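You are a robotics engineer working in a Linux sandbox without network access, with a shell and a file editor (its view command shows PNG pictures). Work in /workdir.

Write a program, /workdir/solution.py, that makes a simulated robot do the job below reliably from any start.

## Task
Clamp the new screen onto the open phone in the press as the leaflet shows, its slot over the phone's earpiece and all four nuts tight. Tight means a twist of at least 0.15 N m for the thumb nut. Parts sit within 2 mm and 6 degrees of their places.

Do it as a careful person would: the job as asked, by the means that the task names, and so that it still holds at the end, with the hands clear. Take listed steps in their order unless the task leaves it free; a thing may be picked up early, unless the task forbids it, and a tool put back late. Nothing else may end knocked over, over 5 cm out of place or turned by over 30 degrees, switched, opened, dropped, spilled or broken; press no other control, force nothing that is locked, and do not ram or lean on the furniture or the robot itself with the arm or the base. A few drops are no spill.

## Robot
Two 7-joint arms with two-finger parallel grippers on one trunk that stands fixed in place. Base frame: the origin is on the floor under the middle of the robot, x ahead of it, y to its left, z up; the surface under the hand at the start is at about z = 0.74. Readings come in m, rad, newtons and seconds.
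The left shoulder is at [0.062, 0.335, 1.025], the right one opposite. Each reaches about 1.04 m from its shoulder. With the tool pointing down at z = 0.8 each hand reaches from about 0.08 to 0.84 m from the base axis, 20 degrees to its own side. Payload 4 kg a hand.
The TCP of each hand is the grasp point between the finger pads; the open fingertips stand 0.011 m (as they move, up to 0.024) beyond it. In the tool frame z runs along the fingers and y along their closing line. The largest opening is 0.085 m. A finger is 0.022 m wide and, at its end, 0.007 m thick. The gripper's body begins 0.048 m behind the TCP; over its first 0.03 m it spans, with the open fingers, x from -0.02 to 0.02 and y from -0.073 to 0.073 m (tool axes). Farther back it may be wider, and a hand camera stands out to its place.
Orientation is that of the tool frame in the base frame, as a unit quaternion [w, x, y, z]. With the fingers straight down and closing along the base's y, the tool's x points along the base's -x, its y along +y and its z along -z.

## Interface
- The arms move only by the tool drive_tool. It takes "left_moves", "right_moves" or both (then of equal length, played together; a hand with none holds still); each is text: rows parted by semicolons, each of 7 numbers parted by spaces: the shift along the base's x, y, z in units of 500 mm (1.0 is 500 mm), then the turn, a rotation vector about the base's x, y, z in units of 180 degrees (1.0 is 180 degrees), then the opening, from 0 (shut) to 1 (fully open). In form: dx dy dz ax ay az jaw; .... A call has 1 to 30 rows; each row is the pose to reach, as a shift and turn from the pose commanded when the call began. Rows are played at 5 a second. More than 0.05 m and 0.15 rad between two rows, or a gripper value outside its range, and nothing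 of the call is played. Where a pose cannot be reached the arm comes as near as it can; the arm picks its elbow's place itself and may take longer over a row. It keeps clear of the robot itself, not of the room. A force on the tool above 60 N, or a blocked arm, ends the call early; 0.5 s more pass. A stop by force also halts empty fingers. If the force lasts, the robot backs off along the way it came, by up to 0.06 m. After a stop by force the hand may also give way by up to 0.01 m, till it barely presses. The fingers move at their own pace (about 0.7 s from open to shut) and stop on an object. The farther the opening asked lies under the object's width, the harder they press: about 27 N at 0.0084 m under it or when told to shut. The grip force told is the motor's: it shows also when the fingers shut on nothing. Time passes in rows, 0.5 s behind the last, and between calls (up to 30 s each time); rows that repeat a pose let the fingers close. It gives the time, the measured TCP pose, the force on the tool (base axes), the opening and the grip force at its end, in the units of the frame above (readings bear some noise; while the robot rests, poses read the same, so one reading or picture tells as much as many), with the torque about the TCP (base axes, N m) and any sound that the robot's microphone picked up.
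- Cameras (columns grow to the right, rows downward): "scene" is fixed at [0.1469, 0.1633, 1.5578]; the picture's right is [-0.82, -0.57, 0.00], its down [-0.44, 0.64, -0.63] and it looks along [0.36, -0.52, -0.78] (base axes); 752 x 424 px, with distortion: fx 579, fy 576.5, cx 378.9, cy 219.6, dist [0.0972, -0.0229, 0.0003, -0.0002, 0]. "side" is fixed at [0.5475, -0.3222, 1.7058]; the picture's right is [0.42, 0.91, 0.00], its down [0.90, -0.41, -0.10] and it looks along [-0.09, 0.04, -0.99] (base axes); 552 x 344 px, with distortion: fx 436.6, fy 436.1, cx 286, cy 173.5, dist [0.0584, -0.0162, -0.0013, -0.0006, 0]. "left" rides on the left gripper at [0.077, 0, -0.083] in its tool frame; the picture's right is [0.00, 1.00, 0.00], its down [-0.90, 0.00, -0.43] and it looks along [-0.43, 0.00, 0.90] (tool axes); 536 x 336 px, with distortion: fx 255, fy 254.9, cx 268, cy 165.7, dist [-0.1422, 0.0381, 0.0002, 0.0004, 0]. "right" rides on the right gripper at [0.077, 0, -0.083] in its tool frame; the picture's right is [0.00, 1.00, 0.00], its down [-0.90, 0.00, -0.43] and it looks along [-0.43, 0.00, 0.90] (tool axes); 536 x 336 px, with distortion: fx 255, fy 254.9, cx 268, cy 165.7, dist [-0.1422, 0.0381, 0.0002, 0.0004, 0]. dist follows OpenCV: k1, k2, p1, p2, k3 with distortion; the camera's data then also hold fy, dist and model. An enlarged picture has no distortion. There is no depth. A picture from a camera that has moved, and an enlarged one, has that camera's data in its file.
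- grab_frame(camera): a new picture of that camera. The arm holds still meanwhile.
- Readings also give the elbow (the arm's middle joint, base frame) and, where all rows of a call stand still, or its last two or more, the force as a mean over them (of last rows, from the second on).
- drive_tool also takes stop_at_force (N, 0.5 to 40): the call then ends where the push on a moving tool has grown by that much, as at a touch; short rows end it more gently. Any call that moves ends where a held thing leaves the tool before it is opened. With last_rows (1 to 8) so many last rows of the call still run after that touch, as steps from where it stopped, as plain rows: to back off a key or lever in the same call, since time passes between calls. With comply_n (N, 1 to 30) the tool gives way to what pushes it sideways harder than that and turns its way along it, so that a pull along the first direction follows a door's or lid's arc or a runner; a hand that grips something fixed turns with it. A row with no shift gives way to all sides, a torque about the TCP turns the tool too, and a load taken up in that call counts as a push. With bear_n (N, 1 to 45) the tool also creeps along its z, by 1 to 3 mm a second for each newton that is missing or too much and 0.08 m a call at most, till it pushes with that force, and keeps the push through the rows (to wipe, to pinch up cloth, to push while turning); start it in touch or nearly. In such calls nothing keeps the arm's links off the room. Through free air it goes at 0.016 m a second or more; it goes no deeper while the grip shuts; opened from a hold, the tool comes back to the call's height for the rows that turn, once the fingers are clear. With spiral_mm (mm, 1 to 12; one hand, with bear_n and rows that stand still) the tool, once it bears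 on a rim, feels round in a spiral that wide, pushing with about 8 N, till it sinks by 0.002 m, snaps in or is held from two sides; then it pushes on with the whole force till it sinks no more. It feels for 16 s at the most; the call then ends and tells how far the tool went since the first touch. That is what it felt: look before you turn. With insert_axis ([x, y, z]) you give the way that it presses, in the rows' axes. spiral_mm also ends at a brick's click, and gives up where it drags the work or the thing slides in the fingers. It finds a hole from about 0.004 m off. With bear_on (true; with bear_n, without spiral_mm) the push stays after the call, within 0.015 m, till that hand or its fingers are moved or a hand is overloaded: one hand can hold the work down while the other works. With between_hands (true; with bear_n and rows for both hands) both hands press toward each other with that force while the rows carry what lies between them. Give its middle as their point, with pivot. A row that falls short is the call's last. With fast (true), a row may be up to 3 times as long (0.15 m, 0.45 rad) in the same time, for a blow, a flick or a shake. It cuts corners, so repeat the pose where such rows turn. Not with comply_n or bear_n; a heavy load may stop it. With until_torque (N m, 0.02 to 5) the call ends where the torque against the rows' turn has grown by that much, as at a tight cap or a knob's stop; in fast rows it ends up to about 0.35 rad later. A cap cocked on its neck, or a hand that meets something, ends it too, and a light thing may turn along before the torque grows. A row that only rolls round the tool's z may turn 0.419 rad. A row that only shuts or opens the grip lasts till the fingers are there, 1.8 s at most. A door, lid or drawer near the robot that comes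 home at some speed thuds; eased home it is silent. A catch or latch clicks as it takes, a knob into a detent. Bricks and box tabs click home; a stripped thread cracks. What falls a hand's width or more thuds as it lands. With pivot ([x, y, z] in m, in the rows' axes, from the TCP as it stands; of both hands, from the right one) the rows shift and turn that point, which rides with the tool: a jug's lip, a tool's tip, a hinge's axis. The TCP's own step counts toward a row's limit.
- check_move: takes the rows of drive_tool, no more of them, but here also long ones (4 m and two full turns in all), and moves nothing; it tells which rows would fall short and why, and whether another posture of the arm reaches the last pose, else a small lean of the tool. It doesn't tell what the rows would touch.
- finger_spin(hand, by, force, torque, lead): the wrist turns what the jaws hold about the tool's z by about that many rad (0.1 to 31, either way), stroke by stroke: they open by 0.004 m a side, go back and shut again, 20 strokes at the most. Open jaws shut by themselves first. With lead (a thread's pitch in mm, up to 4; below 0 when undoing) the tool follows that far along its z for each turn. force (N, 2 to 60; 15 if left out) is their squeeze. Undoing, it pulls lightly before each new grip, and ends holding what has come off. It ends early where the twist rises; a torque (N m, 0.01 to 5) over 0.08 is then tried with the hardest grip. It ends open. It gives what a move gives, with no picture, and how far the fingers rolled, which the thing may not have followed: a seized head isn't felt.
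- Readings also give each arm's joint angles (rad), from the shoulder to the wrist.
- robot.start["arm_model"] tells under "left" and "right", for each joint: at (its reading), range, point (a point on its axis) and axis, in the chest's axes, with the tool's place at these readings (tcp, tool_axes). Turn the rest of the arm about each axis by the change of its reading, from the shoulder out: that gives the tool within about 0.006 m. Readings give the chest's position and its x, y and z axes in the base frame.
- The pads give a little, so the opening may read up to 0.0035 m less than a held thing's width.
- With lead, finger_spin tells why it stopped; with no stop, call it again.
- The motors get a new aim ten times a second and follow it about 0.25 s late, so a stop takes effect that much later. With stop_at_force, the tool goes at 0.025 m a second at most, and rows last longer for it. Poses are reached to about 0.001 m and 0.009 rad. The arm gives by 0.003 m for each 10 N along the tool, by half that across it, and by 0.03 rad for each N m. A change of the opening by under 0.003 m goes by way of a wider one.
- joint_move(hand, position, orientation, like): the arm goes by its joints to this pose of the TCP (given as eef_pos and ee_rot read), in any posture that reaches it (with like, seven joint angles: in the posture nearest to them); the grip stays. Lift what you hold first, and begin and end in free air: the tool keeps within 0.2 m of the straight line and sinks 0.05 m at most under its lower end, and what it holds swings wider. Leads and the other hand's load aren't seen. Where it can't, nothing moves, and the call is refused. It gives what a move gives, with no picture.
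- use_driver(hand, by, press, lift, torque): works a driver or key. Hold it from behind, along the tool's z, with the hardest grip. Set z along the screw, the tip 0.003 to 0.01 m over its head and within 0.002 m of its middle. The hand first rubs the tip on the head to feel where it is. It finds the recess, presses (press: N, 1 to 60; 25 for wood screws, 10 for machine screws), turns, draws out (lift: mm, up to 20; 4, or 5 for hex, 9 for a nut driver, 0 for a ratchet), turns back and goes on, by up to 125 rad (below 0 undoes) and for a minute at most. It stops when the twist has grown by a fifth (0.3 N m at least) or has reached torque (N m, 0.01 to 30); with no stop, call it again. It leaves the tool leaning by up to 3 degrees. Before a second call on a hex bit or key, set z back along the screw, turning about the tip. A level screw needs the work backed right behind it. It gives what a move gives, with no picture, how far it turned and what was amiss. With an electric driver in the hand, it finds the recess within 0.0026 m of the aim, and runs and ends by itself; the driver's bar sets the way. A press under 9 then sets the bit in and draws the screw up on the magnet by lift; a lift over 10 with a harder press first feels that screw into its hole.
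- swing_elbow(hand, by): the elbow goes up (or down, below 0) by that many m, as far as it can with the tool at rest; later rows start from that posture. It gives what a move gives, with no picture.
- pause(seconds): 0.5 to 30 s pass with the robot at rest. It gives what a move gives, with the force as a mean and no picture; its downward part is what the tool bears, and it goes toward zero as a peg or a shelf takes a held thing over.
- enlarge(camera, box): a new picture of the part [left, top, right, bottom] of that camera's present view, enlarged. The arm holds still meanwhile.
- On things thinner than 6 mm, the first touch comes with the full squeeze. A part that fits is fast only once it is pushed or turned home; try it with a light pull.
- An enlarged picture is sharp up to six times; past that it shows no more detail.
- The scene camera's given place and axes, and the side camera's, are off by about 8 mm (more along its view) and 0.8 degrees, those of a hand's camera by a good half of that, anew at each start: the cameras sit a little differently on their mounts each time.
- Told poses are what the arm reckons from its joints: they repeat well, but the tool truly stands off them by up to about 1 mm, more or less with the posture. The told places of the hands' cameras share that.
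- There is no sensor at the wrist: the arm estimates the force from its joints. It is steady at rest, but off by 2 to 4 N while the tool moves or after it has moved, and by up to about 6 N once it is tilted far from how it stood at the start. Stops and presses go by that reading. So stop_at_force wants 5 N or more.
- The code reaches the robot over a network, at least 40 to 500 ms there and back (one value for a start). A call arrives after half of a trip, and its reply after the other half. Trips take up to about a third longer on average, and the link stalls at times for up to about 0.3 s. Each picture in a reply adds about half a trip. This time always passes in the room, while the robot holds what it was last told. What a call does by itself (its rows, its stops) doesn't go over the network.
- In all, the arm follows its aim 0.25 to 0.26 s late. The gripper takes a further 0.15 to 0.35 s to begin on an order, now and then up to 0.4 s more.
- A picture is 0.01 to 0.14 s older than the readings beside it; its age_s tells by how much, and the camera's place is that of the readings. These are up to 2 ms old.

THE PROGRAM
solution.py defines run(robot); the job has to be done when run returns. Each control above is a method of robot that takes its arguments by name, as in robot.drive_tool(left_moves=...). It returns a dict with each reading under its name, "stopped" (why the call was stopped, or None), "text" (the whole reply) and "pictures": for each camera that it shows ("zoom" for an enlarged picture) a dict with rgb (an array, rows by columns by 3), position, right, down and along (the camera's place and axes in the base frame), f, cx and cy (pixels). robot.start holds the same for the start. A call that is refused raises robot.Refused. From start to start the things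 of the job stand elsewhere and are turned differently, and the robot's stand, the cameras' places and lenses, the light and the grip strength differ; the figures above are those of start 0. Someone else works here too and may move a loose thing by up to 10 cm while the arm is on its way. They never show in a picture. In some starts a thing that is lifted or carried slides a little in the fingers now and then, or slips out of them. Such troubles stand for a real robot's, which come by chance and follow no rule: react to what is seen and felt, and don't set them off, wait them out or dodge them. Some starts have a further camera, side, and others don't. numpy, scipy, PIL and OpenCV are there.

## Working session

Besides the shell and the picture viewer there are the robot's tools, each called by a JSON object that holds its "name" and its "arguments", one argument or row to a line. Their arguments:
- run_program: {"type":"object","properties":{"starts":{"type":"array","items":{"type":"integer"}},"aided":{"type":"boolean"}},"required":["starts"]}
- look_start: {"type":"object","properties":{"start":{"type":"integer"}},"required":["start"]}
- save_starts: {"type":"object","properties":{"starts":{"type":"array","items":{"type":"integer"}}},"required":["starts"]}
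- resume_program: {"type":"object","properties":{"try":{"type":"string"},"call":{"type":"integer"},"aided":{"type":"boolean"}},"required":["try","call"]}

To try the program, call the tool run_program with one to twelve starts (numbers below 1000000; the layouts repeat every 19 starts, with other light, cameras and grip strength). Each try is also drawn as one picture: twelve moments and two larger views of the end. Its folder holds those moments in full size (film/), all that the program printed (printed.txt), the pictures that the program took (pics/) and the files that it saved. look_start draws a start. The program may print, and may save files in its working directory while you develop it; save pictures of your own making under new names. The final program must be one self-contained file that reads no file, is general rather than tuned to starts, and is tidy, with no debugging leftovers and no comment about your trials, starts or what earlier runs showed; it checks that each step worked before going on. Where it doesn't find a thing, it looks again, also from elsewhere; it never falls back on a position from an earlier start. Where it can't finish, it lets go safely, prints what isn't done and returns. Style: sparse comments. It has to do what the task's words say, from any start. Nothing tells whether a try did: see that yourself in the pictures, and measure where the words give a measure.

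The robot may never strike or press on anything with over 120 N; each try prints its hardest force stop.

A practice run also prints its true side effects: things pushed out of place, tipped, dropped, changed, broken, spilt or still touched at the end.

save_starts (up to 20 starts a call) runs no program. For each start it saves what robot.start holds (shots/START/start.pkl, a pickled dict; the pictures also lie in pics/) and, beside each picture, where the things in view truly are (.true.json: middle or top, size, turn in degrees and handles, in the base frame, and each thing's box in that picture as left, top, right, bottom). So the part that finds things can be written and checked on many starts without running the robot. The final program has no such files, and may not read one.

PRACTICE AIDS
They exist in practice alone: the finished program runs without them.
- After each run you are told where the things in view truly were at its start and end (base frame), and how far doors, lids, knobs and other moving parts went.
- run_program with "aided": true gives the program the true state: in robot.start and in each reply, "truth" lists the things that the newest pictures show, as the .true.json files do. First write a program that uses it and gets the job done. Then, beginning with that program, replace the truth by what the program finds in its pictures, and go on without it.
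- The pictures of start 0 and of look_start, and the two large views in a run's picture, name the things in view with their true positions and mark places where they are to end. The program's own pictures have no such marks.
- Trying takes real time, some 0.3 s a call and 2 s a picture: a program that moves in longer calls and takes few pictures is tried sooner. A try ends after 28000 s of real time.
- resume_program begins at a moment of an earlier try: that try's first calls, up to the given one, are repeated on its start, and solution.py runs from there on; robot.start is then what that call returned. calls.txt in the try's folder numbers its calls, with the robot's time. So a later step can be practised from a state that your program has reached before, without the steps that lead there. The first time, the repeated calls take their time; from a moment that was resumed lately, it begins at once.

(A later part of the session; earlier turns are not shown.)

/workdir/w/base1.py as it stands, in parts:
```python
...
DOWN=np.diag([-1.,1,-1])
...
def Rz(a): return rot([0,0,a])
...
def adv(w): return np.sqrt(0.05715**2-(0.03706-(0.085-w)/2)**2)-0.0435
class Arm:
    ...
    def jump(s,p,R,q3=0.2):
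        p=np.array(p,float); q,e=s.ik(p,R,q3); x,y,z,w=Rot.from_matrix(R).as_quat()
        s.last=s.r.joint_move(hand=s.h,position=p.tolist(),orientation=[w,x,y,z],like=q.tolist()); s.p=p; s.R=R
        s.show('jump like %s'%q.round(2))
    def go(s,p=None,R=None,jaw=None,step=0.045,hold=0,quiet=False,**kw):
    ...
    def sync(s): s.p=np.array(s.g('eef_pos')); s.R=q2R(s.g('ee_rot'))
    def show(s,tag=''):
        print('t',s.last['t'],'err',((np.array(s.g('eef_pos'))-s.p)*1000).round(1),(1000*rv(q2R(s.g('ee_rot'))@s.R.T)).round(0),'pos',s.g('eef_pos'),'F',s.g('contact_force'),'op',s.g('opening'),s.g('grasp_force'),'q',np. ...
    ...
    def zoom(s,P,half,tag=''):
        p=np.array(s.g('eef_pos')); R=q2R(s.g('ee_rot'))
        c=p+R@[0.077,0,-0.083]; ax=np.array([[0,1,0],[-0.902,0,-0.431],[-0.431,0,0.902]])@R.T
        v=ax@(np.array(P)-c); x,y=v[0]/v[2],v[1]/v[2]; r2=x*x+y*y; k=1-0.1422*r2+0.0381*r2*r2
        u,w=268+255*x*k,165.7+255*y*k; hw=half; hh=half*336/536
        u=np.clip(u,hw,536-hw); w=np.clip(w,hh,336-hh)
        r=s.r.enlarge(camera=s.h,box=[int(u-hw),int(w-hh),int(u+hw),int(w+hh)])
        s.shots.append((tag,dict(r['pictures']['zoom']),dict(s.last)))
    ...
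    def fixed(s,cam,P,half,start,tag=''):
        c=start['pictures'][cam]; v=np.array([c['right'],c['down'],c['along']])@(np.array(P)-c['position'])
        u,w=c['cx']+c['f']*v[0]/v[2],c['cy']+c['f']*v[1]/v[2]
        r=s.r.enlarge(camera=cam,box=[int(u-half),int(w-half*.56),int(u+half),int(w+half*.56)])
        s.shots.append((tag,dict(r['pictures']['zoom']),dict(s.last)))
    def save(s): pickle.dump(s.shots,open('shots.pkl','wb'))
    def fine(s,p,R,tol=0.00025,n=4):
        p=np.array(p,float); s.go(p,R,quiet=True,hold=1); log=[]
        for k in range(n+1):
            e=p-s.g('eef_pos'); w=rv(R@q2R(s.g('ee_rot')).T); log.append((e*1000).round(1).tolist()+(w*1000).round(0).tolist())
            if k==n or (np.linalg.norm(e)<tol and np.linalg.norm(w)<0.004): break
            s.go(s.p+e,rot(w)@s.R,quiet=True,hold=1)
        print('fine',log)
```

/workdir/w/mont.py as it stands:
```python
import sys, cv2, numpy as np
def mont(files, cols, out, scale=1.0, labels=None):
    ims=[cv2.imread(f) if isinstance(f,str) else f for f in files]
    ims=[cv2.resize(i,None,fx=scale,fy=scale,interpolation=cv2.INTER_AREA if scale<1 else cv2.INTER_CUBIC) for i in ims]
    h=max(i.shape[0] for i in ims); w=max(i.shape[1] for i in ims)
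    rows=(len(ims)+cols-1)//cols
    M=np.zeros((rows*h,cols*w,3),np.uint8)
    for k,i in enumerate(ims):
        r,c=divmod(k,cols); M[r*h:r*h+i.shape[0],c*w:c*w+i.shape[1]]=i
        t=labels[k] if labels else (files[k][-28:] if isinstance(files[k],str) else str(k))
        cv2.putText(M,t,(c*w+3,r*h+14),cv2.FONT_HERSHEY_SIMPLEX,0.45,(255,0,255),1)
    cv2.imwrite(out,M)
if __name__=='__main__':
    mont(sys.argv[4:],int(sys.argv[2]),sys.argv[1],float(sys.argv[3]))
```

```bash
cd /workdir; cp w/base1.py solution.py; cat >> solution.py <<'E'
C=np.array([0.5713,-0.3043,0.7537])
def run(robot):
    st=pickle.load(open('/workdir/shots/9/start.pkl','rb'))
    a=Arm(robot,'right',st); a.jaw=(0.0245-0.006)/0.085
    P=C+[-0.0342,0.0422,0]
    for by,kw in ((31,dict(torque=0.2)),(3,dict(torque=0.25)),(3,dict(torque=0.3))):
        a.last=robot.finger_spin(hand='right',by=by,lead=1.0,**kw); a.sync(); a.show(); print(a.last['text']); print({k:v for k,v in a.last.items() if k not in('text','pictures')})
        a.fixed('scene',P+[0,0,.03],25,st,'nut')
    a.save()
E
```

```text
(no output)
```

{"name": "resume_program", "arguments": {
  "try": "runs/009_start9",
  "call": 129
}}

```text
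start 9: the program ran to its end; ended at 463 s after 6 calls; force stops 0; side effects: none; picture: runs/010_start9/film.png
truly, at the start (base frame, m): press pad middle [0.459, -0.447, 0.755], turned -88.0 degrees; open phone middle [0.505, -0.057, 0.746], turned 72.0 degrees; new screen middle [0.611, -0.447, 0.754], turned -92.0 degrees; pressure bar middle [0.637, -0.174, 0.748], turned 87.0 degrees; pressure bar middle [0.441, -0.291, 0.748], turned -126.0 degrees; thumb nut middle [0.46, -0.156, 0.749], turned 69.0 degrees; thumb nut middle [0.4, -0.145, 0.749], turned -169.0 degrees; thumb nut middle [0.368, -0.353, 0.747], turned -16.0 degrees; thumb nut middle [0.553, -0.165, 0.749], turned 174.0 degrees; yellow patch lead middle [0.488, 0.025, 0.742]; white patch lead middle [0.489, 0.133, 0.742]; yellow usb plug middle [0.607, 0.003, 0.744], turned -90.0 degrees; long parts mat middle [0.535, -0.447, 0.747], turned -90.0 degrees; yellow barrel plug middle [0.608, 0.047, 0.745], turned -90.0 degrees; white usb plug middle [0.607, 0.111, 0.744], turned -90.0 degrees; blue patch lead middle [0.488, 0.241, 0.743]
truly, at the end (base frame, m): press pad middle [0.57, -0.305, 0.756], turned -90.0 degrees; open phone middle [0.57, -0.305, 0.762], turned -90.0 degrees; new screen middle [0.619, -0.439, 0.754], turned -80.0 degrees; pressure bar middle [0.536, -0.305, 0.775], turned 90.0 degrees; pressure bar middle [0.604, -0.305, 0.771], turned -89.0 degrees; thumb nut middle [0.46, -0.156, 0.749], turned 69.0 degrees; thumb nut middle [0.4, -0.145, 0.749], turned -169.0 degrees; thumb nut middle [0.368, -0.353, 0.747], turned -16.0 degrees; thumb nut middle [0.536, -0.263, 0.782], turned -36.0 degrees; long parts mat middle [0.535, -0.447, 0.747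], turned -90.0 degrees; leaflet middle [0.791, -0.29, 0.875], turned -90.0 degrees; yellow usb plug middle [0.607, 0.003, 0.744], turned -90.0 degrees; yellow patch lead middle [0.488, 0.025, 0.742]; yellow barrel plug middle [0.608, 0.047, 0.745], turned -90.0 degrees; white usb plug middle [0.607, 0.111, 0.744], turned -90.0 degrees; white patch lead middle [0.489, 0.133, 0.742]
.23, -0.09], 'right_opening': 0.0356, 'right_grasp_force': 0.0, 'right_joint angles': [0.309, 0.705, 0.26, 1.728, -0.246, 0.733, -0.833], 'right_elbow': [0.323, -0.2519, 1.344], 'chest position': [-0.0003, 0.0, 1.0251], 'chest axes': [[1.0, 0.0, 0.0], [0.0, 1.0, 0.0], [0.0, 0.0, 1.0]], 'fingers rolled': 0.471, 'strokes': 2}
t 463.2 err [0. 0. 0.] [0. 0. 0.] pos [0.5362, -0.2628, 0.802] F [1.2, -0.9, -0.5] op 0.038 0.1 q [ 0.38  0.72  0.37  1.73 -0.35  0.76 -1.15] the twist at the wrist rose to the torque asked for  ['fingers rolled: 0.384', 'strokes: 2', 'stopped: the twist at the wrist rose to the torque asked for']
t: 463.2
left_eef_pos: [0.3806, 0.4191, 1.1002]
left_ee_rot: [0.0, -0.001, 1.0, 0.0]
left_contact_force: [1.8, -1.3, -0.2]
left_mean force: [1.87, -0.84, -0.1]
left_wrist_torque: [0.13, 0.34, -0.05]
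left_opening: 0.0851
left_grasp_force: 0.2
left_joint angles: [-1.293, 0.679, -1.874, 1.609, 0.651, 1.73, 2.599]
left_elbow: [0.1181, 0.5831, 1.356]
right_eef_pos: [0.5362, -0.2628, 0.802]
right_ee_rot: [0.001, 0.794, -0.608, 0.004]
right_contact_force: [1.2, -0.9, -0.5]
right_mean force: [1.32, -1.15, -0.59]
right_wrist_torque: [0.13, 0.05, -0.23]
right_opening: 0.038
right_grasp_force: 0.1
right_joint angles: [0.38, 0.717, 0.372, 1.726, -0.346, 0.757, -1.147]
right_elbow: [0.3209, -0.232, 1.3399]
chest position: [-0.0003, 0.0, 1.0251]
chest axes: [[1.0, 0.0, 0.0], [0.0, 1.0, 0.0], [0.0, 0.0, 1.0]]
fingers rolled: 0.384
strokes: 2
stopped: the twist at the wrist rose to the torque asked for
{'stopped': 'the twist at the wrist rose to the torque asked for', 't': 463.2, 'left_eef_pos': [0.3806, 0.4191, 1.1002], 'left_ee_rot': [0.0, -0.001, 1.0, 0.0], 'left_contact_force': [1.8, -1.3, -0.2], 'left_mean force': [1.87, -0.84, -0.1], 'left_wrist_torque': [0.13, 0.34, -0.05], 'left_opening': 0.0851, 'left_grasp_force': 0.2, 'left_joint angles': [-1.293, 0.679, -1.874, 1.609, 0.651, 1.73, 2.599], 'left_elbow': [0.1181, 0.5831, 1.356], 'right_eef_pos': [0.5362, -0.2628, 0.802], 'right_ee_rot': [0.001, 0.794, -0.608, 0.004], 'right_contact_force': [1.2, -0.9, -0.5], 'right_mean force': [1.32, -1.15, -0.59], 'right_wrist_torque': [0.13, 0.05, -0.23], 'right_opening': 0.038, 'right_grasp_force': 0.1, 'right_joint angles': [0.38, 0.717, 0.372, 1.726, -0.346, 0.757, -1.147], 'right_elbow': [0.3209, -0.232, 1.3399], 'chest position': [-0.0003, 0.0, 1.0251], 'chest axes': [[1.0, 0.0, 0.0], [0.0, 1.0, 0.0], [0.0, 0.0, 1.0]], 'fingers rolled': 0.384, 'strokes': 2}
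```

```bash
cd /workdir; grep '^t [0-9]' runs/010_start9/printed.txt | cut -c1-400; python3 - <<'E'
import pickle,sys
sys.path.insert(0,'w')
from mont import mont
S=pickle.load(open('runs/010_start9/shots.pkl','rb'))
mont([s[1]['rgb'][:,:,::-1].copy() for s in S],3,'w/a.png',0.7,[s[0] for s in S])
E
```

```text
t 427.7 err [0. 0. 0.] [0. 0. 0.] pos [0.5359, -0.2625, 0.8008] F [-1.1, 1.7, 1.8] op 0.0363 0.0 q [ 0.69  0.87  0.91  1.74 -0.81  0.95 -2.86]   ['fingers rolled: 15.708', 'strokes: 6']
t 449.9 err [0. 0. 0.] [0. 0. 0.] pos [0.536, -0.2626, 0.802] F [0.2, 0.9, 0.3] op 0.0356 0.0 q [ 0.31  0.7   0.26  1.73 -0.25  0.73 -0.83] the twist at the wrist rose to the torque asked for  ['fingers rolled: 0.471', 'strokes: 2', 'stopped: the twist at the wrist rose to the torque asked for']
t 463.2 err [0. 0. 0.] [0. 0. 0.] pos [0.5362, -0.2628, 0.802] F [1.2, -0.9, -0.5] op 0.038 0.1 q [ 0.38  0.72  0.37  1.73 -0.35  0.76 -1.15] the twist at the wrist rose to the torque asked for  ['fingers rolled: 0.384', 'strokes: 2', 'stopped: the twist at the wrist rose to the torque asked for']
```

View /workdir/runs/010_start9/film.png

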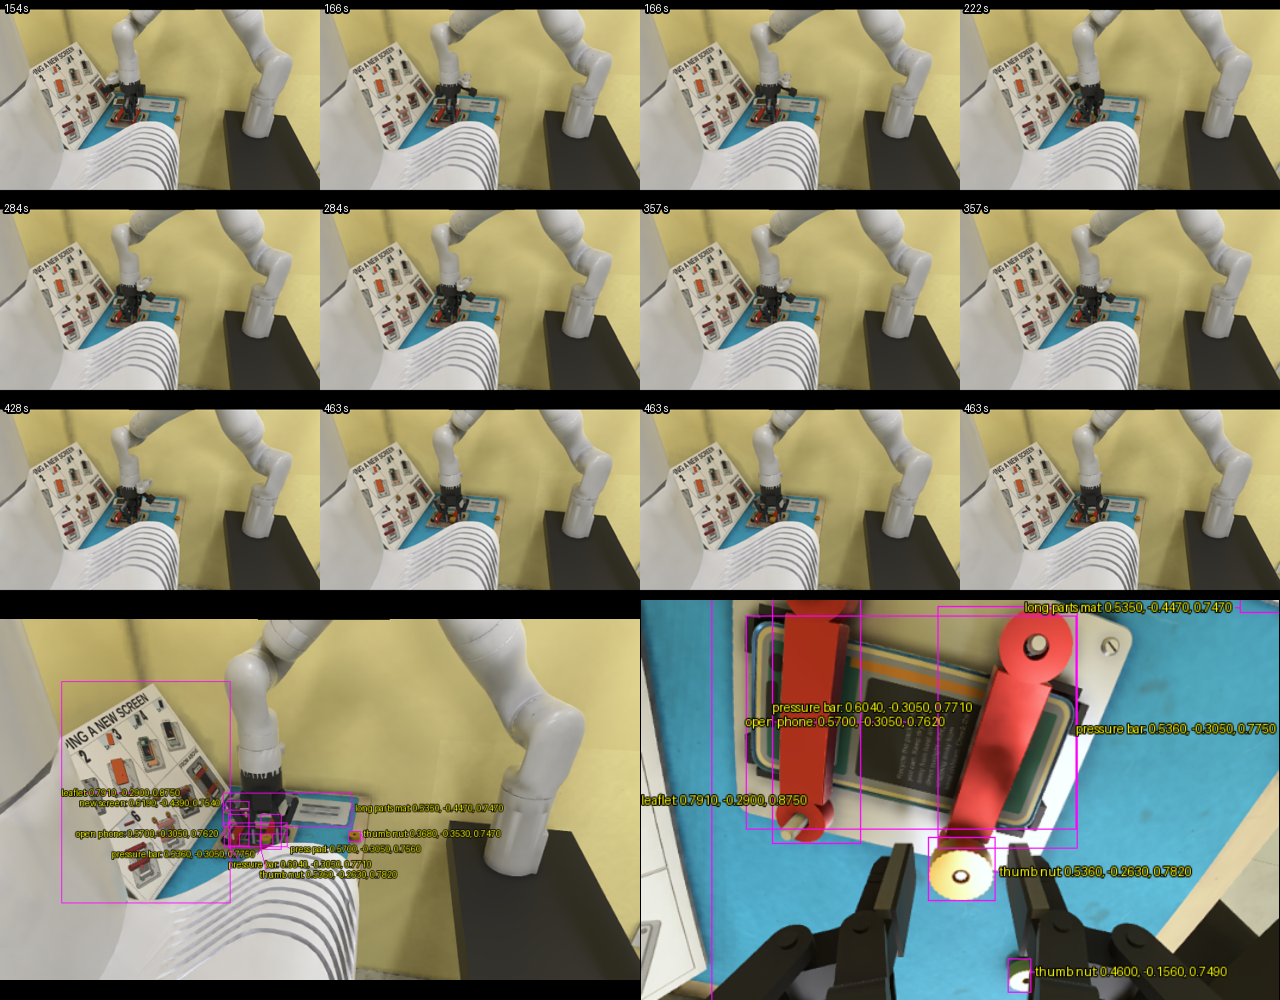

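```bash
cd /workdir; ls -la --time-style=full-iso runs/010_start9 runs/009_start9 runs/010_start9/pics | head -40; ls -la --time-style=full-iso solution.py; sed -n 1,200p runs/007_start9/printed.txt | cut -c1-260 | sed -n 20,48p
```

```text
runs/009_start9:
total 7232
drwxr-xr-x  4 agent agent    4096 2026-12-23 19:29:38.282830748 +0000 .
drwxr-xr-x 11 agent agent    4096 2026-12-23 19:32:05.570824134 +0000 ..
-rw-r--r--  1 agent agent    2753 1970-01-01 00:00:00.000000000 +0000 calls.txt
drwxr-xr-x  2 agent agent    4096 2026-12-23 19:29:38.274830749 +0000 film
-rw-r--r--  1 agent agent 1422680 1970-01-01 00:00:00.000000000 +0000 film.png
drwxr-xr-x  2 agent agent    4096 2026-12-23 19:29:18.407197930 +0000 pics
-rw-r--r--  1 agent agent     740 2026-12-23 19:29:15.653277812 +0000 printed.txt
-rw-r--r--  1 agent agent 5946319 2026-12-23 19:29:18.422831640 +0000 shots.pkl
-rw-r--r--  1 agent agent    5274 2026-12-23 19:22:30.195798588 +0000 solution.py

runs/010_start9:
total 3960
drwxr-xr-x  4 agent agent    4096 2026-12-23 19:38:18.054807406 +0000 .
drwxr-xr-x 11 agent agent    4096 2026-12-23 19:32:05.570824134 +0000 ..
-rw-r--r--  1 agent agent    2845 1970-01-01 00:00:00.000000000 +0000 calls.txt
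drwxr-xr-x  2 agent agent    4096 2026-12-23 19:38:18.046807406 +0000 film
-rw-r--r--  1 agent agent 1158268 1970-01-01 00:00:00.000000000 +0000 film.png
drwxr-xr-x  2 agent agent    4096 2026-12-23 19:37:58.742946766 +0000 pics
-rw-r--r--  1 agent agent    6281 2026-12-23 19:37:56.377909111 +0000 printed.txt
-rw-r--r--  1 agent agent 2856705 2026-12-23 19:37:58.760960508 +0000 shots.pkl
-rw-r--r--  1 agent agent    5342 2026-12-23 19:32:05.580310783 +0000 solution.py

runs/010_start9/pics:
total 1404
drwxr-xr-x 2 agent agent   4096 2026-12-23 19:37:58.742946766 +0000 .
drwxr-xr-x 4 agent agent   4096 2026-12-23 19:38:18.054807406 +0000 ..
-rw-r--r-- 1 agent agent    201 1970-01-01 00:00:00.000000000 +0000 161_zoom.json
-rw-r--r-- 1 agent agent 466733 1970-01-01 00:00:00.000000000 +0000 161_zoom.png
-rw-r--r-- 1 agent agent    201 1970-01-01 00:00:00.000000000 +0000 163_zoom.json
-rw-r--r-- 1 agent agent 472885 1970-01-01 00:00:00.000000000 +0000 163_zoom.png
-rw-r--r-- 1 agent agent    201 1970-01-01 00:00:00.000000000 +0000 166_zoom.json
-rw-r--r-- 1 agent agent 474655 1970-01-01 00:00:00.000000000 +0000 166_zoom.png
-rw-r--r-- 1 agent agent 5342 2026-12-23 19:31:13.248853090 +0000 solution.py
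t 69.3 err [1.  0.2 0.4] [0. 0. 0.] pos [0.5718, -0.304, 0.7808] F [-0.6, 0.7, 1.5] op 0.0683 0.1 q [ 0.2   0.8   0.25  1.61 -0.26  0.77  0.16]   
t 70.2 err [0.9 0.1 0.6] [-0. -2.  0.] pos [0.5722, -0.3042, 0.8393] F [-1.1, -0.2, 0.3] op 0.0683 0.0 q [ 0.22  0.7   0.28  1.57 -0.22  0.9   0.13]   
t 71.8 err [ 0.  -0.4 -0.2] [0. 4. 5.] pos [0.6123, -0.4464, 0.8498] F [-0.3, 1.5, -0.1] op 0.0683 0.0 q [-0.02  0.8   0.36  1.35 -0.29  1.05  0.39]  jump like [ 0.01  0.8   0.4   1.35 -0.33  1.06  0.41] 
fine [[0.3, 0.0, -0.1, 0.0, 0.0, 1.0], [0.3, 0.0, 0.3, 0.0, 0.0, 1.0], [-0.5, 0.0, 0.2, 0.0, 0.0, 1.0], [-0.6, 0.0, -0.1, 0.0, 0.0, 1.0], [0.5, 0.0, -0.1, 0.0, 0.0, 1.0]]
t 79.6 err [ 0.   0.1 -0.2] [ 0.  0. -0.] pos [0.6118, -0.4459, 0.7727] F [0.7, 1.0, 0.0] op 0.0548 24.0 q [-0.02  0.91  0.34  1.41 -0.35  0.88  0.43]   
t 81.1 err [0. 0. 0.] [0. 0. 0.] pos [0.6122, -0.4463, 0.8511] F [0.6, -0.8, -1.2] op 0.0485 0.1 q [-0.01  0.79  0.37  1.35 -0.3   1.05  0.39] stopped in row 2 (right hand): the held thing left the tool; the commanded pose is now the measured one  ['stopped in
t 81.9 err [  41.  -141.8   12.3] [ -0.  -2. -34.] pos [0.6123, -0.4461, 0.851] F [0.2, -1.0, -0.4] op 0.0505 0.1 q [-0.01  0.79  0.36  1.35 -0.3   1.05  0.39] stopped (right hand): the held thing left the tool; the commanded pose is now the measured one jump 
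fine [[-40.6, 142.1, -12.0, 0.0, 0.0, 34.0], [0.0, 0.0, -0.2, -4.0, 4.0, -0.0], [-0.1, 0.0, -0.1, 8.0, -4.0, -0.0], [-0.3, -0.4, -0.1, -4.0, 4.0, -0.0], [-0.2, 0.6, 0.2, -2.0, -6.0, -0.0]]
t 89.7 err [0. 0. 0.] [0. 0. 0.] pos [0.5716, -0.3046, 0.7877] F [0.1, 0.6, 1.5] op 0.0505 0.1 q [ 0.24  0.79  0.32  1.61 -0.32  0.8   0.21] stopped in row 8 (right hand): the force on the tool changed by as much as was asked; the commanded pose now lies on th
screen tip above plate 0.01397923653815314
t 91.1 err [0. 0. 0.] [0. 0. 0.] pos [0.5716, -0.3046, 0.7877] F [0.6, 1.0, 2.0] op 0.0657 0.1 q [ 0.24  0.79  0.32  1.61 -0.32  0.8   0.21]   
t 92.1 err [-0.7  0.1  0.2] [-0. -2. -0.] pos [0.5706, -0.3042, 0.8389] F [1.1, 0.0, -1.4] op 0.0657 0.1 q [ 0.25  0.71  0.34  1.57 -0.28  0.91  0.18]   
t 95.5 err [ 0.1  0.  -0.1] [-2. -1.  1.] pos [0.4421, -0.29, 0.8499] F [1.4, 0.3, -0.8] op 0.0657 0.2 q [ 0.37  0.47  0.36  2.01 -0.24  0.7   1.08]  jump like [ 0.4   0.47  0.4   2.01 -0.27  0.71  1.11] 
fine [[-0.2, -0.1, 0.0, 2.0, 1.0, -1.0]]
t 99.5 err [0.2 0.1 0.2] [-2. -1.  1.] pos [0.4422, -0.2899, 0.7685] F [0.7, -0.3, 0.9] op 0.0182 41.5 q [ 0.28  0.64  0.25  2.07 -0.33  0.46  1.16]   
t 100.4 err [-0.3  0.4 -0.3] [ 0.  0. -2.] pos [0.4417, -0.2896, 0.8497] F [-0.5, 1.4, -2.2] op 0.0182 42.0 q [ 0.37  0.47  0.37  2.01 -0.25  0.7   1.09]   
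t 102.9 err [ 0.4 -0.1  0.2] [ 3. -0. -1.] pos [0.6059, -0.3044, 0.8389] F [-2.5, 0.6, -2.1] op 0.0182 41.8 q [ 0.19  0.76  0.26  1.43 -0.22  0.97  1.69]  jump like [ 0.21  0.77  0.3   1.44 -0.25  0.97  1.72] 
fine [[-0.1, 0.3, -0.3, -3.0, 0.0, 1.0], [0.0, 0.3, -0.1, -3.0, 0.0, 1.0], [0.0, -1.1, -0.1, 7.0, 1.0, 1.0], [-0.1, 0.2, 0.2, -3.0, 0.0, -7.0], [0.0, 0.2, 0.5, -3.0, 0.0, 1.0]]
t 109.5 err [0. 0. 0.] [0. 0. 0.] pos [0.605, -0.304, 0.8103] F [-0.8, 0.5, 1.2] op 0.0182 41.5 q [ 0.18  0.8   0.24  1.46 -0.22  0.9   1.7 ] stopped in row 6 (right hand): the force on the tool changed by as much as was asked; the commanded pose now lies on t
bar tip above plate 0.03226098791178089
t 110.9 err [ 0.3 -0.7  0.2] [0. 0. 0.] pos [0.6053, -0.3047, 0.8105] F [1.1, 0.5, 0.4] op 0.0281 0.1 q [ 0.18  0.8   0.24  1.46 -0.22  0.9   1.7 ]   
t 111.7 err [ 0.2 -1.2  0.1] [0. 0. 0.] pos [0.6057, -0.3055, 0.8388] F [0.7, 0.3, -1.1] op 0.0281 0.0 q [ 0.18  0.76  0.24  1.44 -0.2   0.97  1.68]   
t 113.4 err [ 0.1  0.3 -0.3] [-1. -1.  4.] pos [0.6381, -0.1732, 0.8497] F [0.5, -0.5, 0.9] op 0.0281 0.2 q [ 0.44  0.87  0.35  1.19 -0.29  1.13  1.45]  jump like [ 0.45  0.88  0.4   1.19 -0.34  1.14  1.47] 
fine [[-0.1, -0.3, -0.1, 4.0, 1.0, -1.0], [0.0, -0.2, 0.0, -6.0, 0.0, -1.0], [-0.5, 0.7, -0.1, 4.0, 1.0, 6.0], [0.5, -0.2, -0.1, -6.0, 0.0, -4.0], [-0.2, -0.1, 0.4, 1.0, -4.0, -1.0]]
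t 122.2 err [0.3 0.4 0.1] [ 1. -1.  3.] pos [0.6382, -0.1731, 0.7683] F [0.4, -1.4, -0.7] op 0.0182 41.8 q [ 0.42  0.98  0.31  1.25 -0.31  0.97  1.46]   
t 123.3 err [-0.1 -0.5  0. ] [-1.  1.  1.] pos [0.6379, -0.174, 0.85] F [-1.9, -0.2, 0.6] op 0.0182 41.6 q [ 0.43  0.87  0.34  1.19 -0.29  1.13  1.44]   
t 125.3 err [ 0.  -0.2  0.1] [4. 4. 1.] pos [0.5371, -0.3045, 0.8388] F [1.9, 2.2, -1.7] op 0.0182 42.1 q [ 0.24  0.64  0.29  1.7  -0.24  0.84  1.73]  jump like [ 0.25  0.64  0.3   1.7  -0.24  0.83  1.73] 
fine [[0.4, 0.2, 0.1, -3.0, -3.0, -1.0], [-0.8, -0.1, -0.1, 4.0, 7.0, -3.0], [0.1, -0.2, -0.1, -4.0, -4.0, 7.0], [0.1, -0.1, 0.2, 7.0, -1.0, -3.0], [0.3, -0.2, -0.4, -3.0, 6.0, -3.0]]
t 134.2 err [0. 0. 0.] [0. 0. 0.] pos [0.5369, -0.3047, 0.7911] F [-0.1, -0.2, 1.8] op 0.0182 42.3 q [ 0.21  0.72  0.25  1.74 -0.26  0.7   1.75] stopped in row 15 (right hand): the force on the tool changed by as much as was asked; the commanded pose now lies 
```

```bash
cd /workdir; python3 - <<'E'
import pickle,sys
sys.path.insert(0,'w')
from mont import mont
S=pickle.load(open('runs/007_start9/shots.pkl','rb'))
print([(i,s[0]) for i,s in enumerate(S)])
S2=pickle.load(open('runs/006_start9/shots.pkl','rb'))
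print([(i,s[0]) for i,s in enumerate(S2)])
L=[S2[23],S2[24],S2[25]]+S[0:9]
mont([s[1]['rgb'][:,:,::-1].copy() for s in L],3,'w/a.png',1,[s[0] for s in L])
E
```

```text
[(0, 'pad'), (1, 'pad'), (2, 'pad'), (3, 'pad'), (4, 'phone'), (5, 'phone'), (6, 'phone'), (7, 'phone'), (8, 'screen'), (9, 'screen'), (10, 'screen'), (11, 'screen'), (12, 'bar'), (13, 'bar'), (14, 'bar'), (15, 'bar'), (16, 'bar'), (17, 'bar'), (18, 'nut'), (19, 'nut'), (20, 'nut'), (21, 'nut')]
[(0, 'press'), (1, 'press'), (2, 'press'), (3, 'press'), (4, 'press'), (5, 'press'), (6, 'press'), (7, 'press'), (8, 'tip0'), (9, 'jaw'), (10, 'tip'), (11, 'hand'), (12, 'jaw'), (13, 'tip'), (14, 'hand'), (15, 'jaw'), (16, 'tip'), (17, 'hand'), (18, 'hand'), (19, 'hand'), (20, 'phone'), (21, 'phone'), (22, 'phone'), (23, 'screen'), (24, 'screen'), (25, 'pad'), (26, 'pad'), (27, 'bar'), (28, 'bar')]
```

View /workdir/w/a.png

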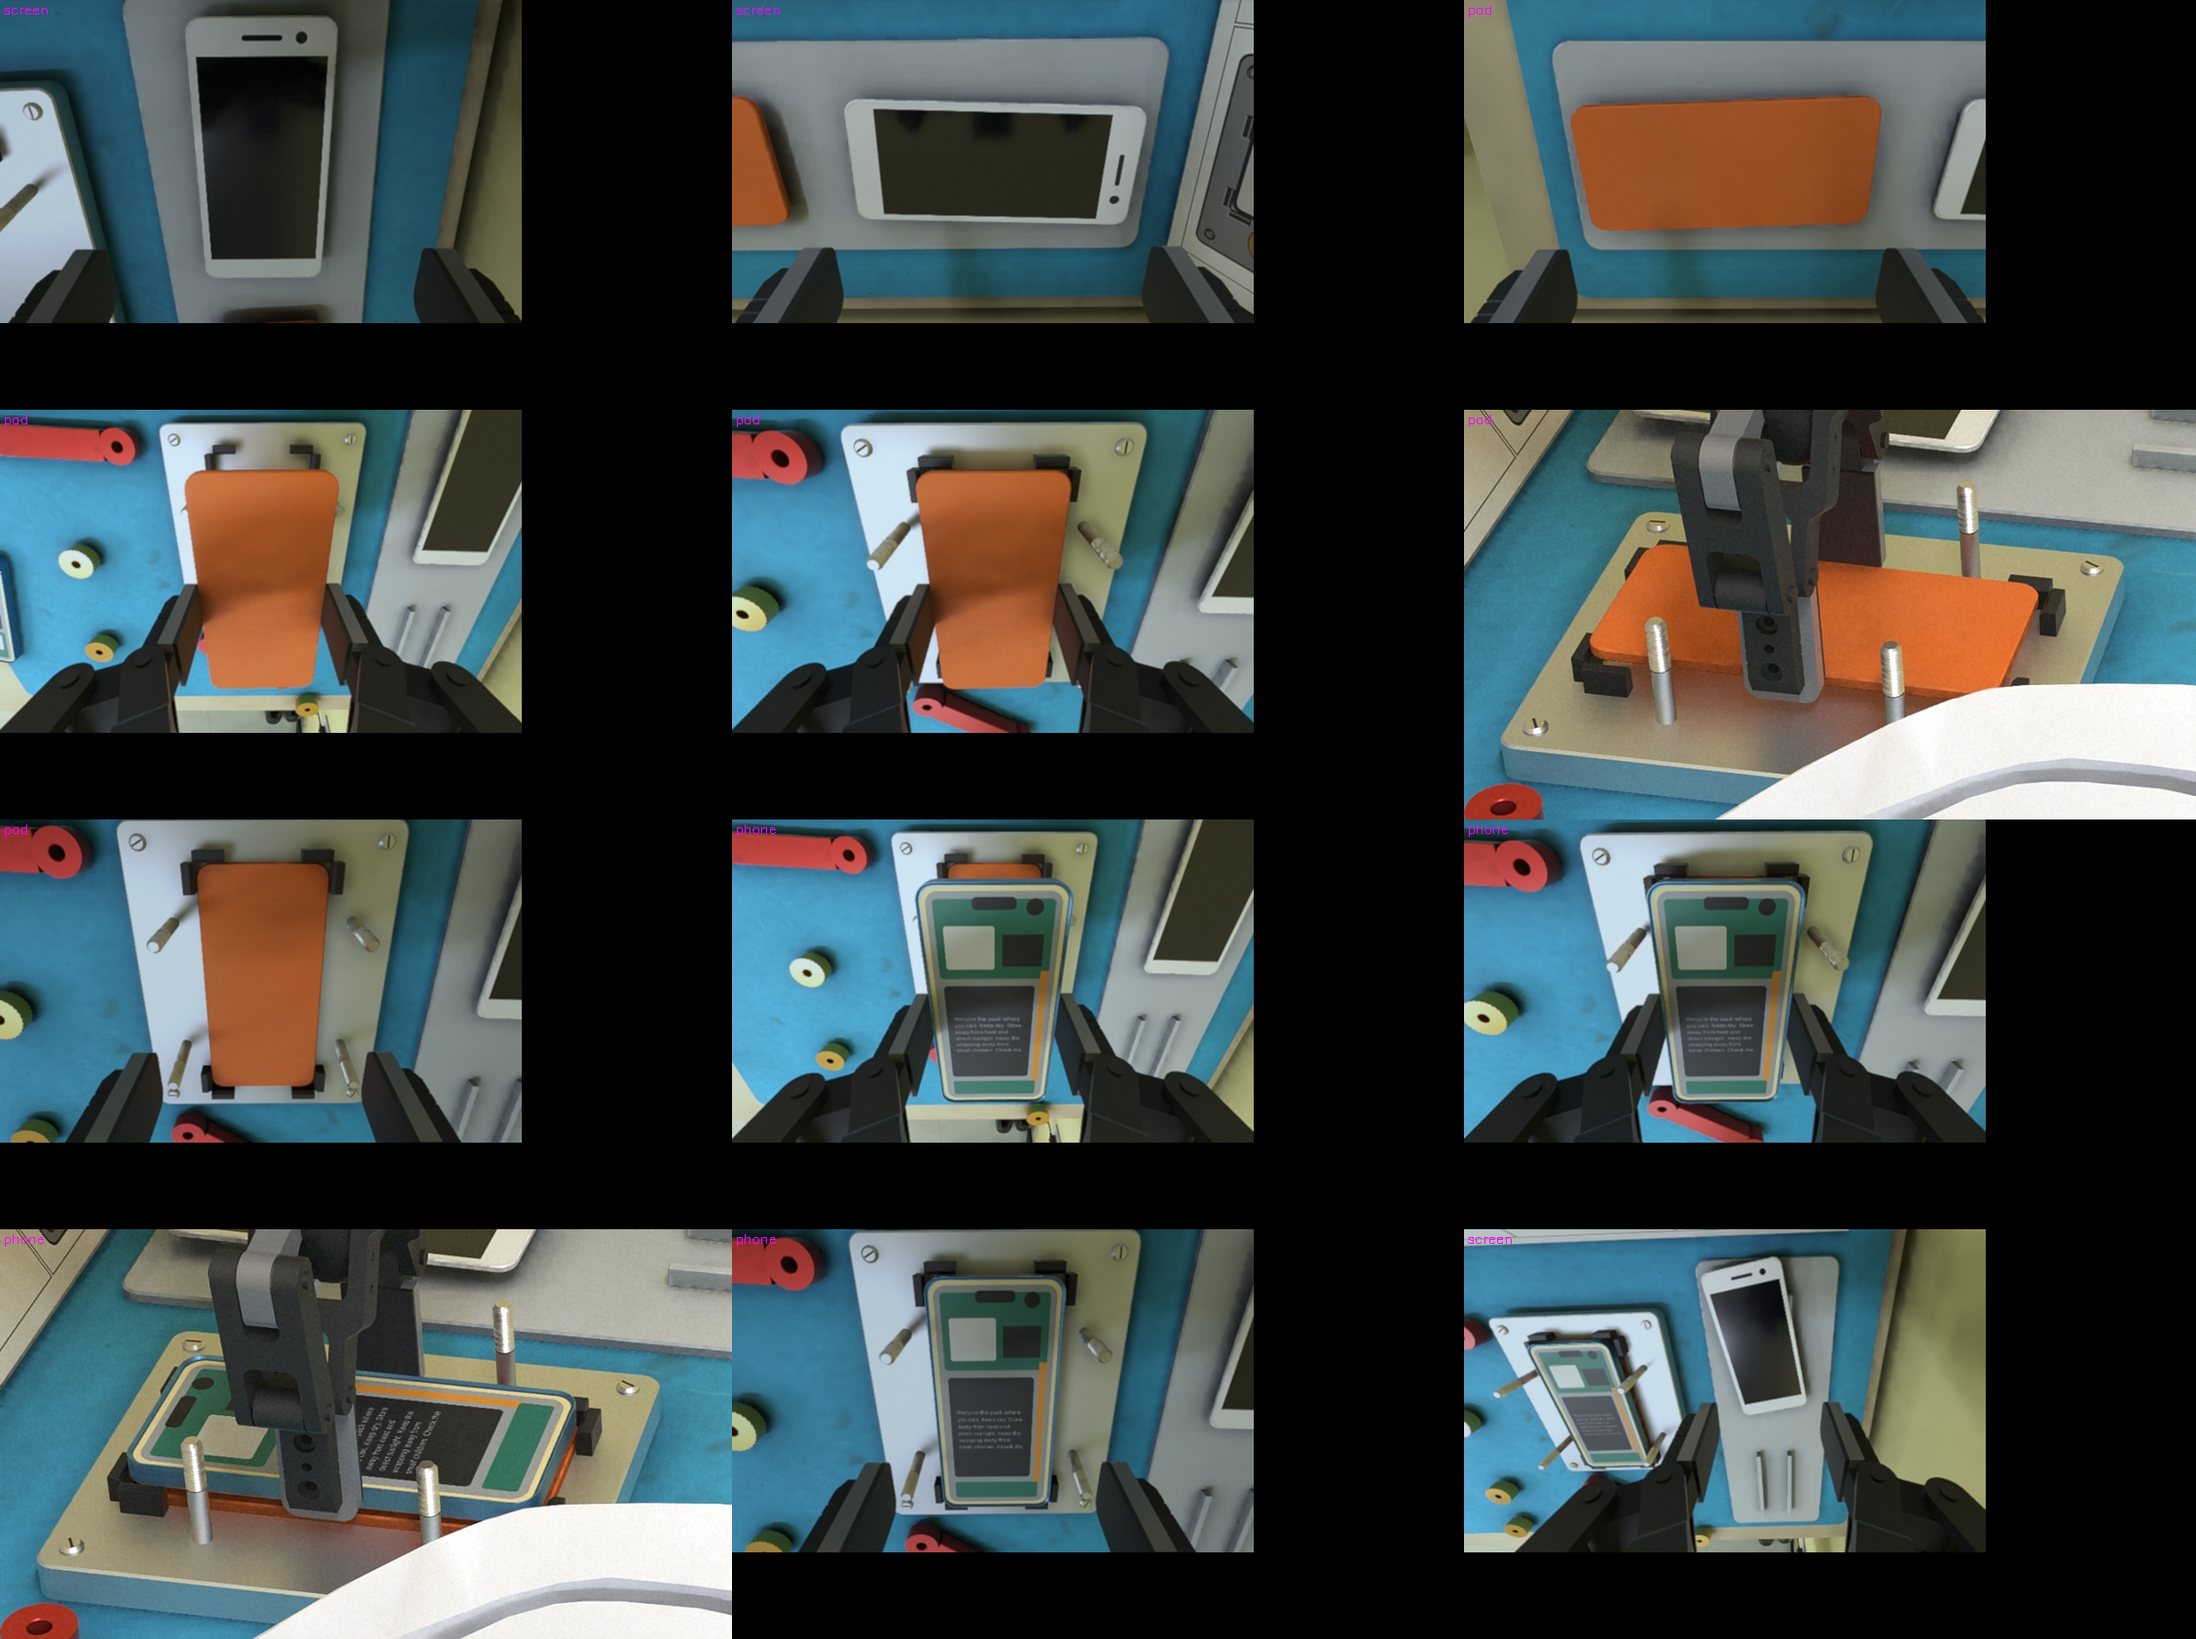

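```bash
cd /workdir; sed -n '/^C=/,$p' runs/007_start9/solution.py; cp w/base1.py solution.py; cat >> solution.py <<'E'
C=np.array([0.5713,-0.3043,0.7537])
def run(robot):
    st=pickle.load(open('/workdir/shots/9/start.pkl','rb'))
    a=Arm(robot,'right',st)
    R=Rz(np.radians(178))@DOWN; w=0.055; h=0.0108+adv(w)
    a.go([0.6122,-0.4463,0.7515+h],R,hold=1)
    a.go(jaw=(w-0.005)/0.085,hold=2); a.zoom(a.p-[0,0,.02],200,'grip'); a.fixed('scene',[0.6122,-0.4463,0.755],25,st,'grip')
    a.go(a.p+[0,0,0.01],step=0.002); a.fixed('scene',[0.6122,-0.4463,0.765],25,st,'grip')
    a.go(a.p+[0,0,0.06],step=0.015); a.zoom(a.p-[0,0,.02],200,'held')
    R=Rz(np.pi)@DOWN
    a.jump(C+[0,0,0.085],R,0.3); a.zoom(a.p-[0,0,.02],200,'held')
    a.fine(C+[0,0,0.018+h],R); a.zoom(a.p-[0,0,.02],200,'low')
    a.go(C+[0,0,0.009+h],step=0.001,stop_at_force=5); print('tip',a.p[2]-h-C[2]); a.zoom(a.p-[0,0,.02],200,'touch'); a.fixed('scene',C+[0,0,.012],40,st,'touch')
    a.go(jaw=0.062/0.085,hold=2); a.zoom(a.p-[0,0,.02],200,'open'); a.fixed('scene',C+[0,0,.012],40,st,'open')
    a.go(a.p+[0,0,0.05]); a.zoom(C+[0,0,.012],150,'after')
    for x in (-0.05,0.05): a.zoom(C+[x,0,.012],70,'end')
    a.save()
E
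```

```text
C=np.array([0.5713,-0.3043,0.7537])
def tip(w): return 0.0108+adv(w)
def pick(a,xy,yaw,w,ztip,q3=0.4,under=0.005):
    R=Rz(yaw)@DOWN; z=ztip+tip(w)
    a.jump([*xy,0.85],R,q3); a.go([*xy,z+0.025],R,jaw=min(1,(w+0.012)/0.085),quiet=True)
    a.fine([*xy,z],R); a.go(jaw=(w-under)/0.085,hold=2); a.go([*xy,0.85],R)
def run(robot):
    a=Arm(robot,'right'); l=Arm(robot,'left'); st=robot.start
    l.go([0.38,0.42,1.1])
    R=Rz(np.pi)@DOWN
    for name,xy,yaw,w,ztip,zrel in (('pad',(0.4601,-0.4465),181.9,0.058,0.7530,0.0),('phone',(0.5062,-0.0566),342.15,0.058,0.7435,0.0055),('screen',(0.6123,-0.4460),177.87,0.055,0.7525,0.0115)):
        pick(a,xy,np.radians(yaw),w,ztip)
        a.jump(C+[0,0,0.085],R,0.3); a.zoom(a.p-[0,0,.02],230,name)
        a.fine(C+[0,0,zrel+tip(w)+0.012],R); a.zoom(a.p-[0,0,.02],230,name)
        a.go(a.p-[0,0,0.015],stop_at_force=5,step=0.002)
        print(name,'tip above plate',a.g('eef_pos')[2]-tip(w)-C[2])
        a.fixed('scene',C,60,st,name)
        a.go(jaw=(w+0.01)/0.085,hold=1); a.go(C+[0,0,0.085]); a.zoom(C,170,name)
    for xy,yaw,sx in (((0.4420,-0.2900),233.7,1),((0.638,-0.1735),267,-1)):
        w=0.018; pick(a,xy,np.radians(yaw),w,0.744,under=0.007); R=Rz(1.5*np.pi)@DOWN; P=C+[sx*0.0342,0,0]
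        a.jump(P+[0,0,0.085],R,0.3)
        a.fine(P+[0,0,0.034+0.003+0.002+tip(w)],R); a.zoom(a.p-[0,0,.02],200,'bar')
        a.go(a.p-[0,0,0.028],stop_at_force=6,step=0.002)
        print('bar tip above plate',a.g('eef_pos')[2]-tip(w)-C[2])
        a.fixed('scene',C,60,st,'bar')
        a.go(jaw=(w+0.01)/0.085,hold=1); a.go(P+[0,0,0.085]); a.zoom(C,170,'bar')
    w=0.0245; pick(a,(0.5539,-0.1645),np.pi,w,0.7445,under=0.006); R=Rz(np.pi)@DOWN; P=C+[-0.0342,0.0422,0]
    a.jump(P+[0,0,0.085],R,0.3)
    a.fine(P+[0,0,0.034+0.003+0.0025+tip(w)],R); a.zoom(a.p-[0,0,.02],70,'nut'); a.fixed('scene',P+[0,0,.03],25,st,'nut')
    a.go(a.p-[0,0,0.012],stop_at_force=6,step=0.001)
    print('nut tip above plate',a.g('eef_pos')[2]-tip(w)-C[2])
    a.zoom(a.p-[0,0,.02],70,'nut'); a.fixed('scene',P+[0,0,.03],25,st,'nut')
    a.save()
```

{"name": "resume_program", "arguments": {
  "try": "runs/007_start9",
  "call": 52
}}

```text
start 9: the program ran to its end; ended at 96 s after 26 calls; force stops 0; side effects: none; picture: runs/011_start9/film.png
truly, at the start (base frame, m): press pad middle [0.459, -0.447, 0.755], turned -88.0 degrees; open phone middle [0.505, -0.057, 0.746], turned 72.0 degrees; new screen middle [0.611, -0.447, 0.754], turned -92.0 degrees; pressure bar middle [0.637, -0.174, 0.748], turned 87.0 degrees; pressure bar middle [0.441, -0.291, 0.748], turned -126.0 degrees; thumb nut middle [0.46, -0.156, 0.749], turned 69.0 degrees; thumb nut middle [0.4, -0.145, 0.749], turned -169.0 degrees; thumb nut middle [0.368, -0.353, 0.747], turned -16.0 degrees; thumb nut middle [0.553, -0.165, 0.749], turned 174.0 degrees; yellow patch lead middle [0.488, 0.025, 0.742]; white patch lead middle [0.489, 0.133, 0.742]; yellow usb plug middle [0.607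, 0.003, 0.744], turned -90.0 degrees; long parts mat middle [0.535, -0.447, 0.747], turned -90.0 degrees; yellow barrel plug middle [0.608, 0.047, 0.745], turned -90.0 degrees; white usb plug middle [0.607, 0.111, 0.744], turned -90.0 degrees; blue patch lead middle [0.488, 0.241, 0.743]
truly, at the end (base frame, m): press pad middle [0.57, -0.305, 0.756], turned -90.0 degrees; open phone middle [0.57, -0.305, 0.762], turned -90.0 degrees; new screen middle [0.571, -0.305, 0.766], turned -90.0 degrees; pressure bar middle [0.637, -0.174, 0.748], turned 87.0 degrees; pressure bar middle [0.441, -0.291, 0.748], turned -126.0 degrees; thumb nut middle [0.46, -0.156, 0.749], turned 69.0 degrees; thumb nut middle [0.4, -0.145, 0.749], turned -169.0 degrees; thumb nut middle [0.368, -0.353, 0.747], turned -16.0 degrees; thumb nut middle [0.553, -0.165, 0.749], turned 174.0 degrees; long parts mat middle [0.535, -0.447, 0.747], turned -90.0 degrees; leaflet middle [0.791, -0.29, 0.875], turned -90.0 degrees; yellow usb plug middle [0.607, 0.003, 0.744], turned -90.0 degrees; yellow patch lead middle [0.488, 0.025, 0.742]; yellow barrel plug middle [0.608, 0.047, 0.745], turned -90.0 degrees; blue patch lead middle [0.488, 0.241, 0.743]; white usb plug middle [0.607, 0.111, 0.744], turned -90.0 degrees
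t 79.0 err [0.1 0.3 0.1] [0. 0. 5.] pos [0.6123, -0.446, 0.7716] F [1.0, 0.2, 0.6] op 0.0677 0.0 q [-0.02  0.91  0.34  1.41 -0.35  0.88  0.44]   
t 80.6 err [0.1 0.2 0.2] [0. 0. 5.] pos [0.6123, -0.4461, 0.7717] F [0.4, 0.1, -0.3] op 0.0548 23.8 q [-0.02  0.91  0.34  1.41 -0.35  0.88  0.43]   
t 82.5 err [-0.3  0.3 -0. ] [0. 0. 5.] pos [0.6119, -0.446, 0.7815] F [1.7, -0.1, -2.1] op 0.0548 23.8 q [-0.02  0.89  0.34  1.4  -0.34  0.9   0.43]   
t 84.0 err [-0.2  0.   0.2] [0. 0. 5.] pos [0.612, -0.4463, 0.8417] F [0.5, 0.7, -1.7] op 0.0548 24.0 q [-0.01  0.81  0.36  1.36 -0.3   1.03  0.4 ]   
t 85.6 err [0.  0.  0.1] [-0. -2.  0.] pos [0.5713, -0.3043, 0.8388] F [-0.4, -1.2, 0.4] op 0.0548 23.6 q [ 0.23  0.7   0.3   1.58 -0.25  0.9   0.16]  jump like [ 0.23  0.7   0.3   1.57 -0.25  0.9   0.16] 
fine [[0.1, 0.1, 0.5, -4.0, 2.0, -2.0], [-0.1, 0.0, -0.5, 8.0, -6.0, -2.0], [0.0, -0.3, -0.4, -4.0, 2.0, 8.0], [0.4, 0.0, 1.2, -4.0, 2.0, -2.0], [-0.3, 0.0, -0.9, 6.0, 4.0, -2.0]]
t 93.0 err [0. 0. 0.] [0. 0. 0.] pos [0.5715, -0.3047, 0.7872] F [0.8, 0.1, 0.4] op 0.0548 23.9 q [ 0.22  0.78  0.28  1.61 -0.27  0.78  0.18] stopped in row 9 (right hand): the force on the tool changed by as much as was asked; the commanded pose now lies on the row's line, as far along as the tool got  ["stopped in row 9 (right hand): the force on the tool changed by as much as was asked; the commanded pose now lies on the row's line, as far along as the tool got"]
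tip 0.013479236538153194
t 94.8 err [ 0.  -0.1  0. ] [0. 0. 0.] pos [0.5715, -0.3048, 0.7872] F [0.7, -0.1, 0.9] op 0.062 0.1 q [ 0.22  0.78  0.28  1.61 -0.27  0.78  0.18]   
t 95.9 err [0.5 0.2 0.8] [ 0. -2.  0.] pos [0.572, -0.3045, 0.838] F [0.8, -1.1, -0.2] op 0.062 0.1 q [ 0.23  0.7   0.3   1.58 -0.24  0.89  0.15]
```

```bash
cd /workdir; cat > w/sh.py <<'E'
import pickle,sys,cv2
sys.path.insert(0,'w')
from mont import mont
S=pickle.load(open(sys.argv[1]+'/shots.pkl','rb'))
idx=eval(sys.argv[4]) if len(sys.argv)>4 else range(len(S))
print(len(S))
L=[cv2.resize(S[i][1]['rgb'][:,:,::-1].copy(),(536,336) if S[i][1]['rgb'].shape[1]!=752 else (596,336),interpolation=cv2.INTER_AREA) for i in idx]
mont(L,int(sys.argv[2]),'w/a.png',float(sys.argv[3]),['%d %s'%(i,S[i][0]) for i in idx])
E
python3 w/sh.py runs/011_start9 3 1 "[1,2,3,6,7,9,10,11,12]"
```

```text
13
```

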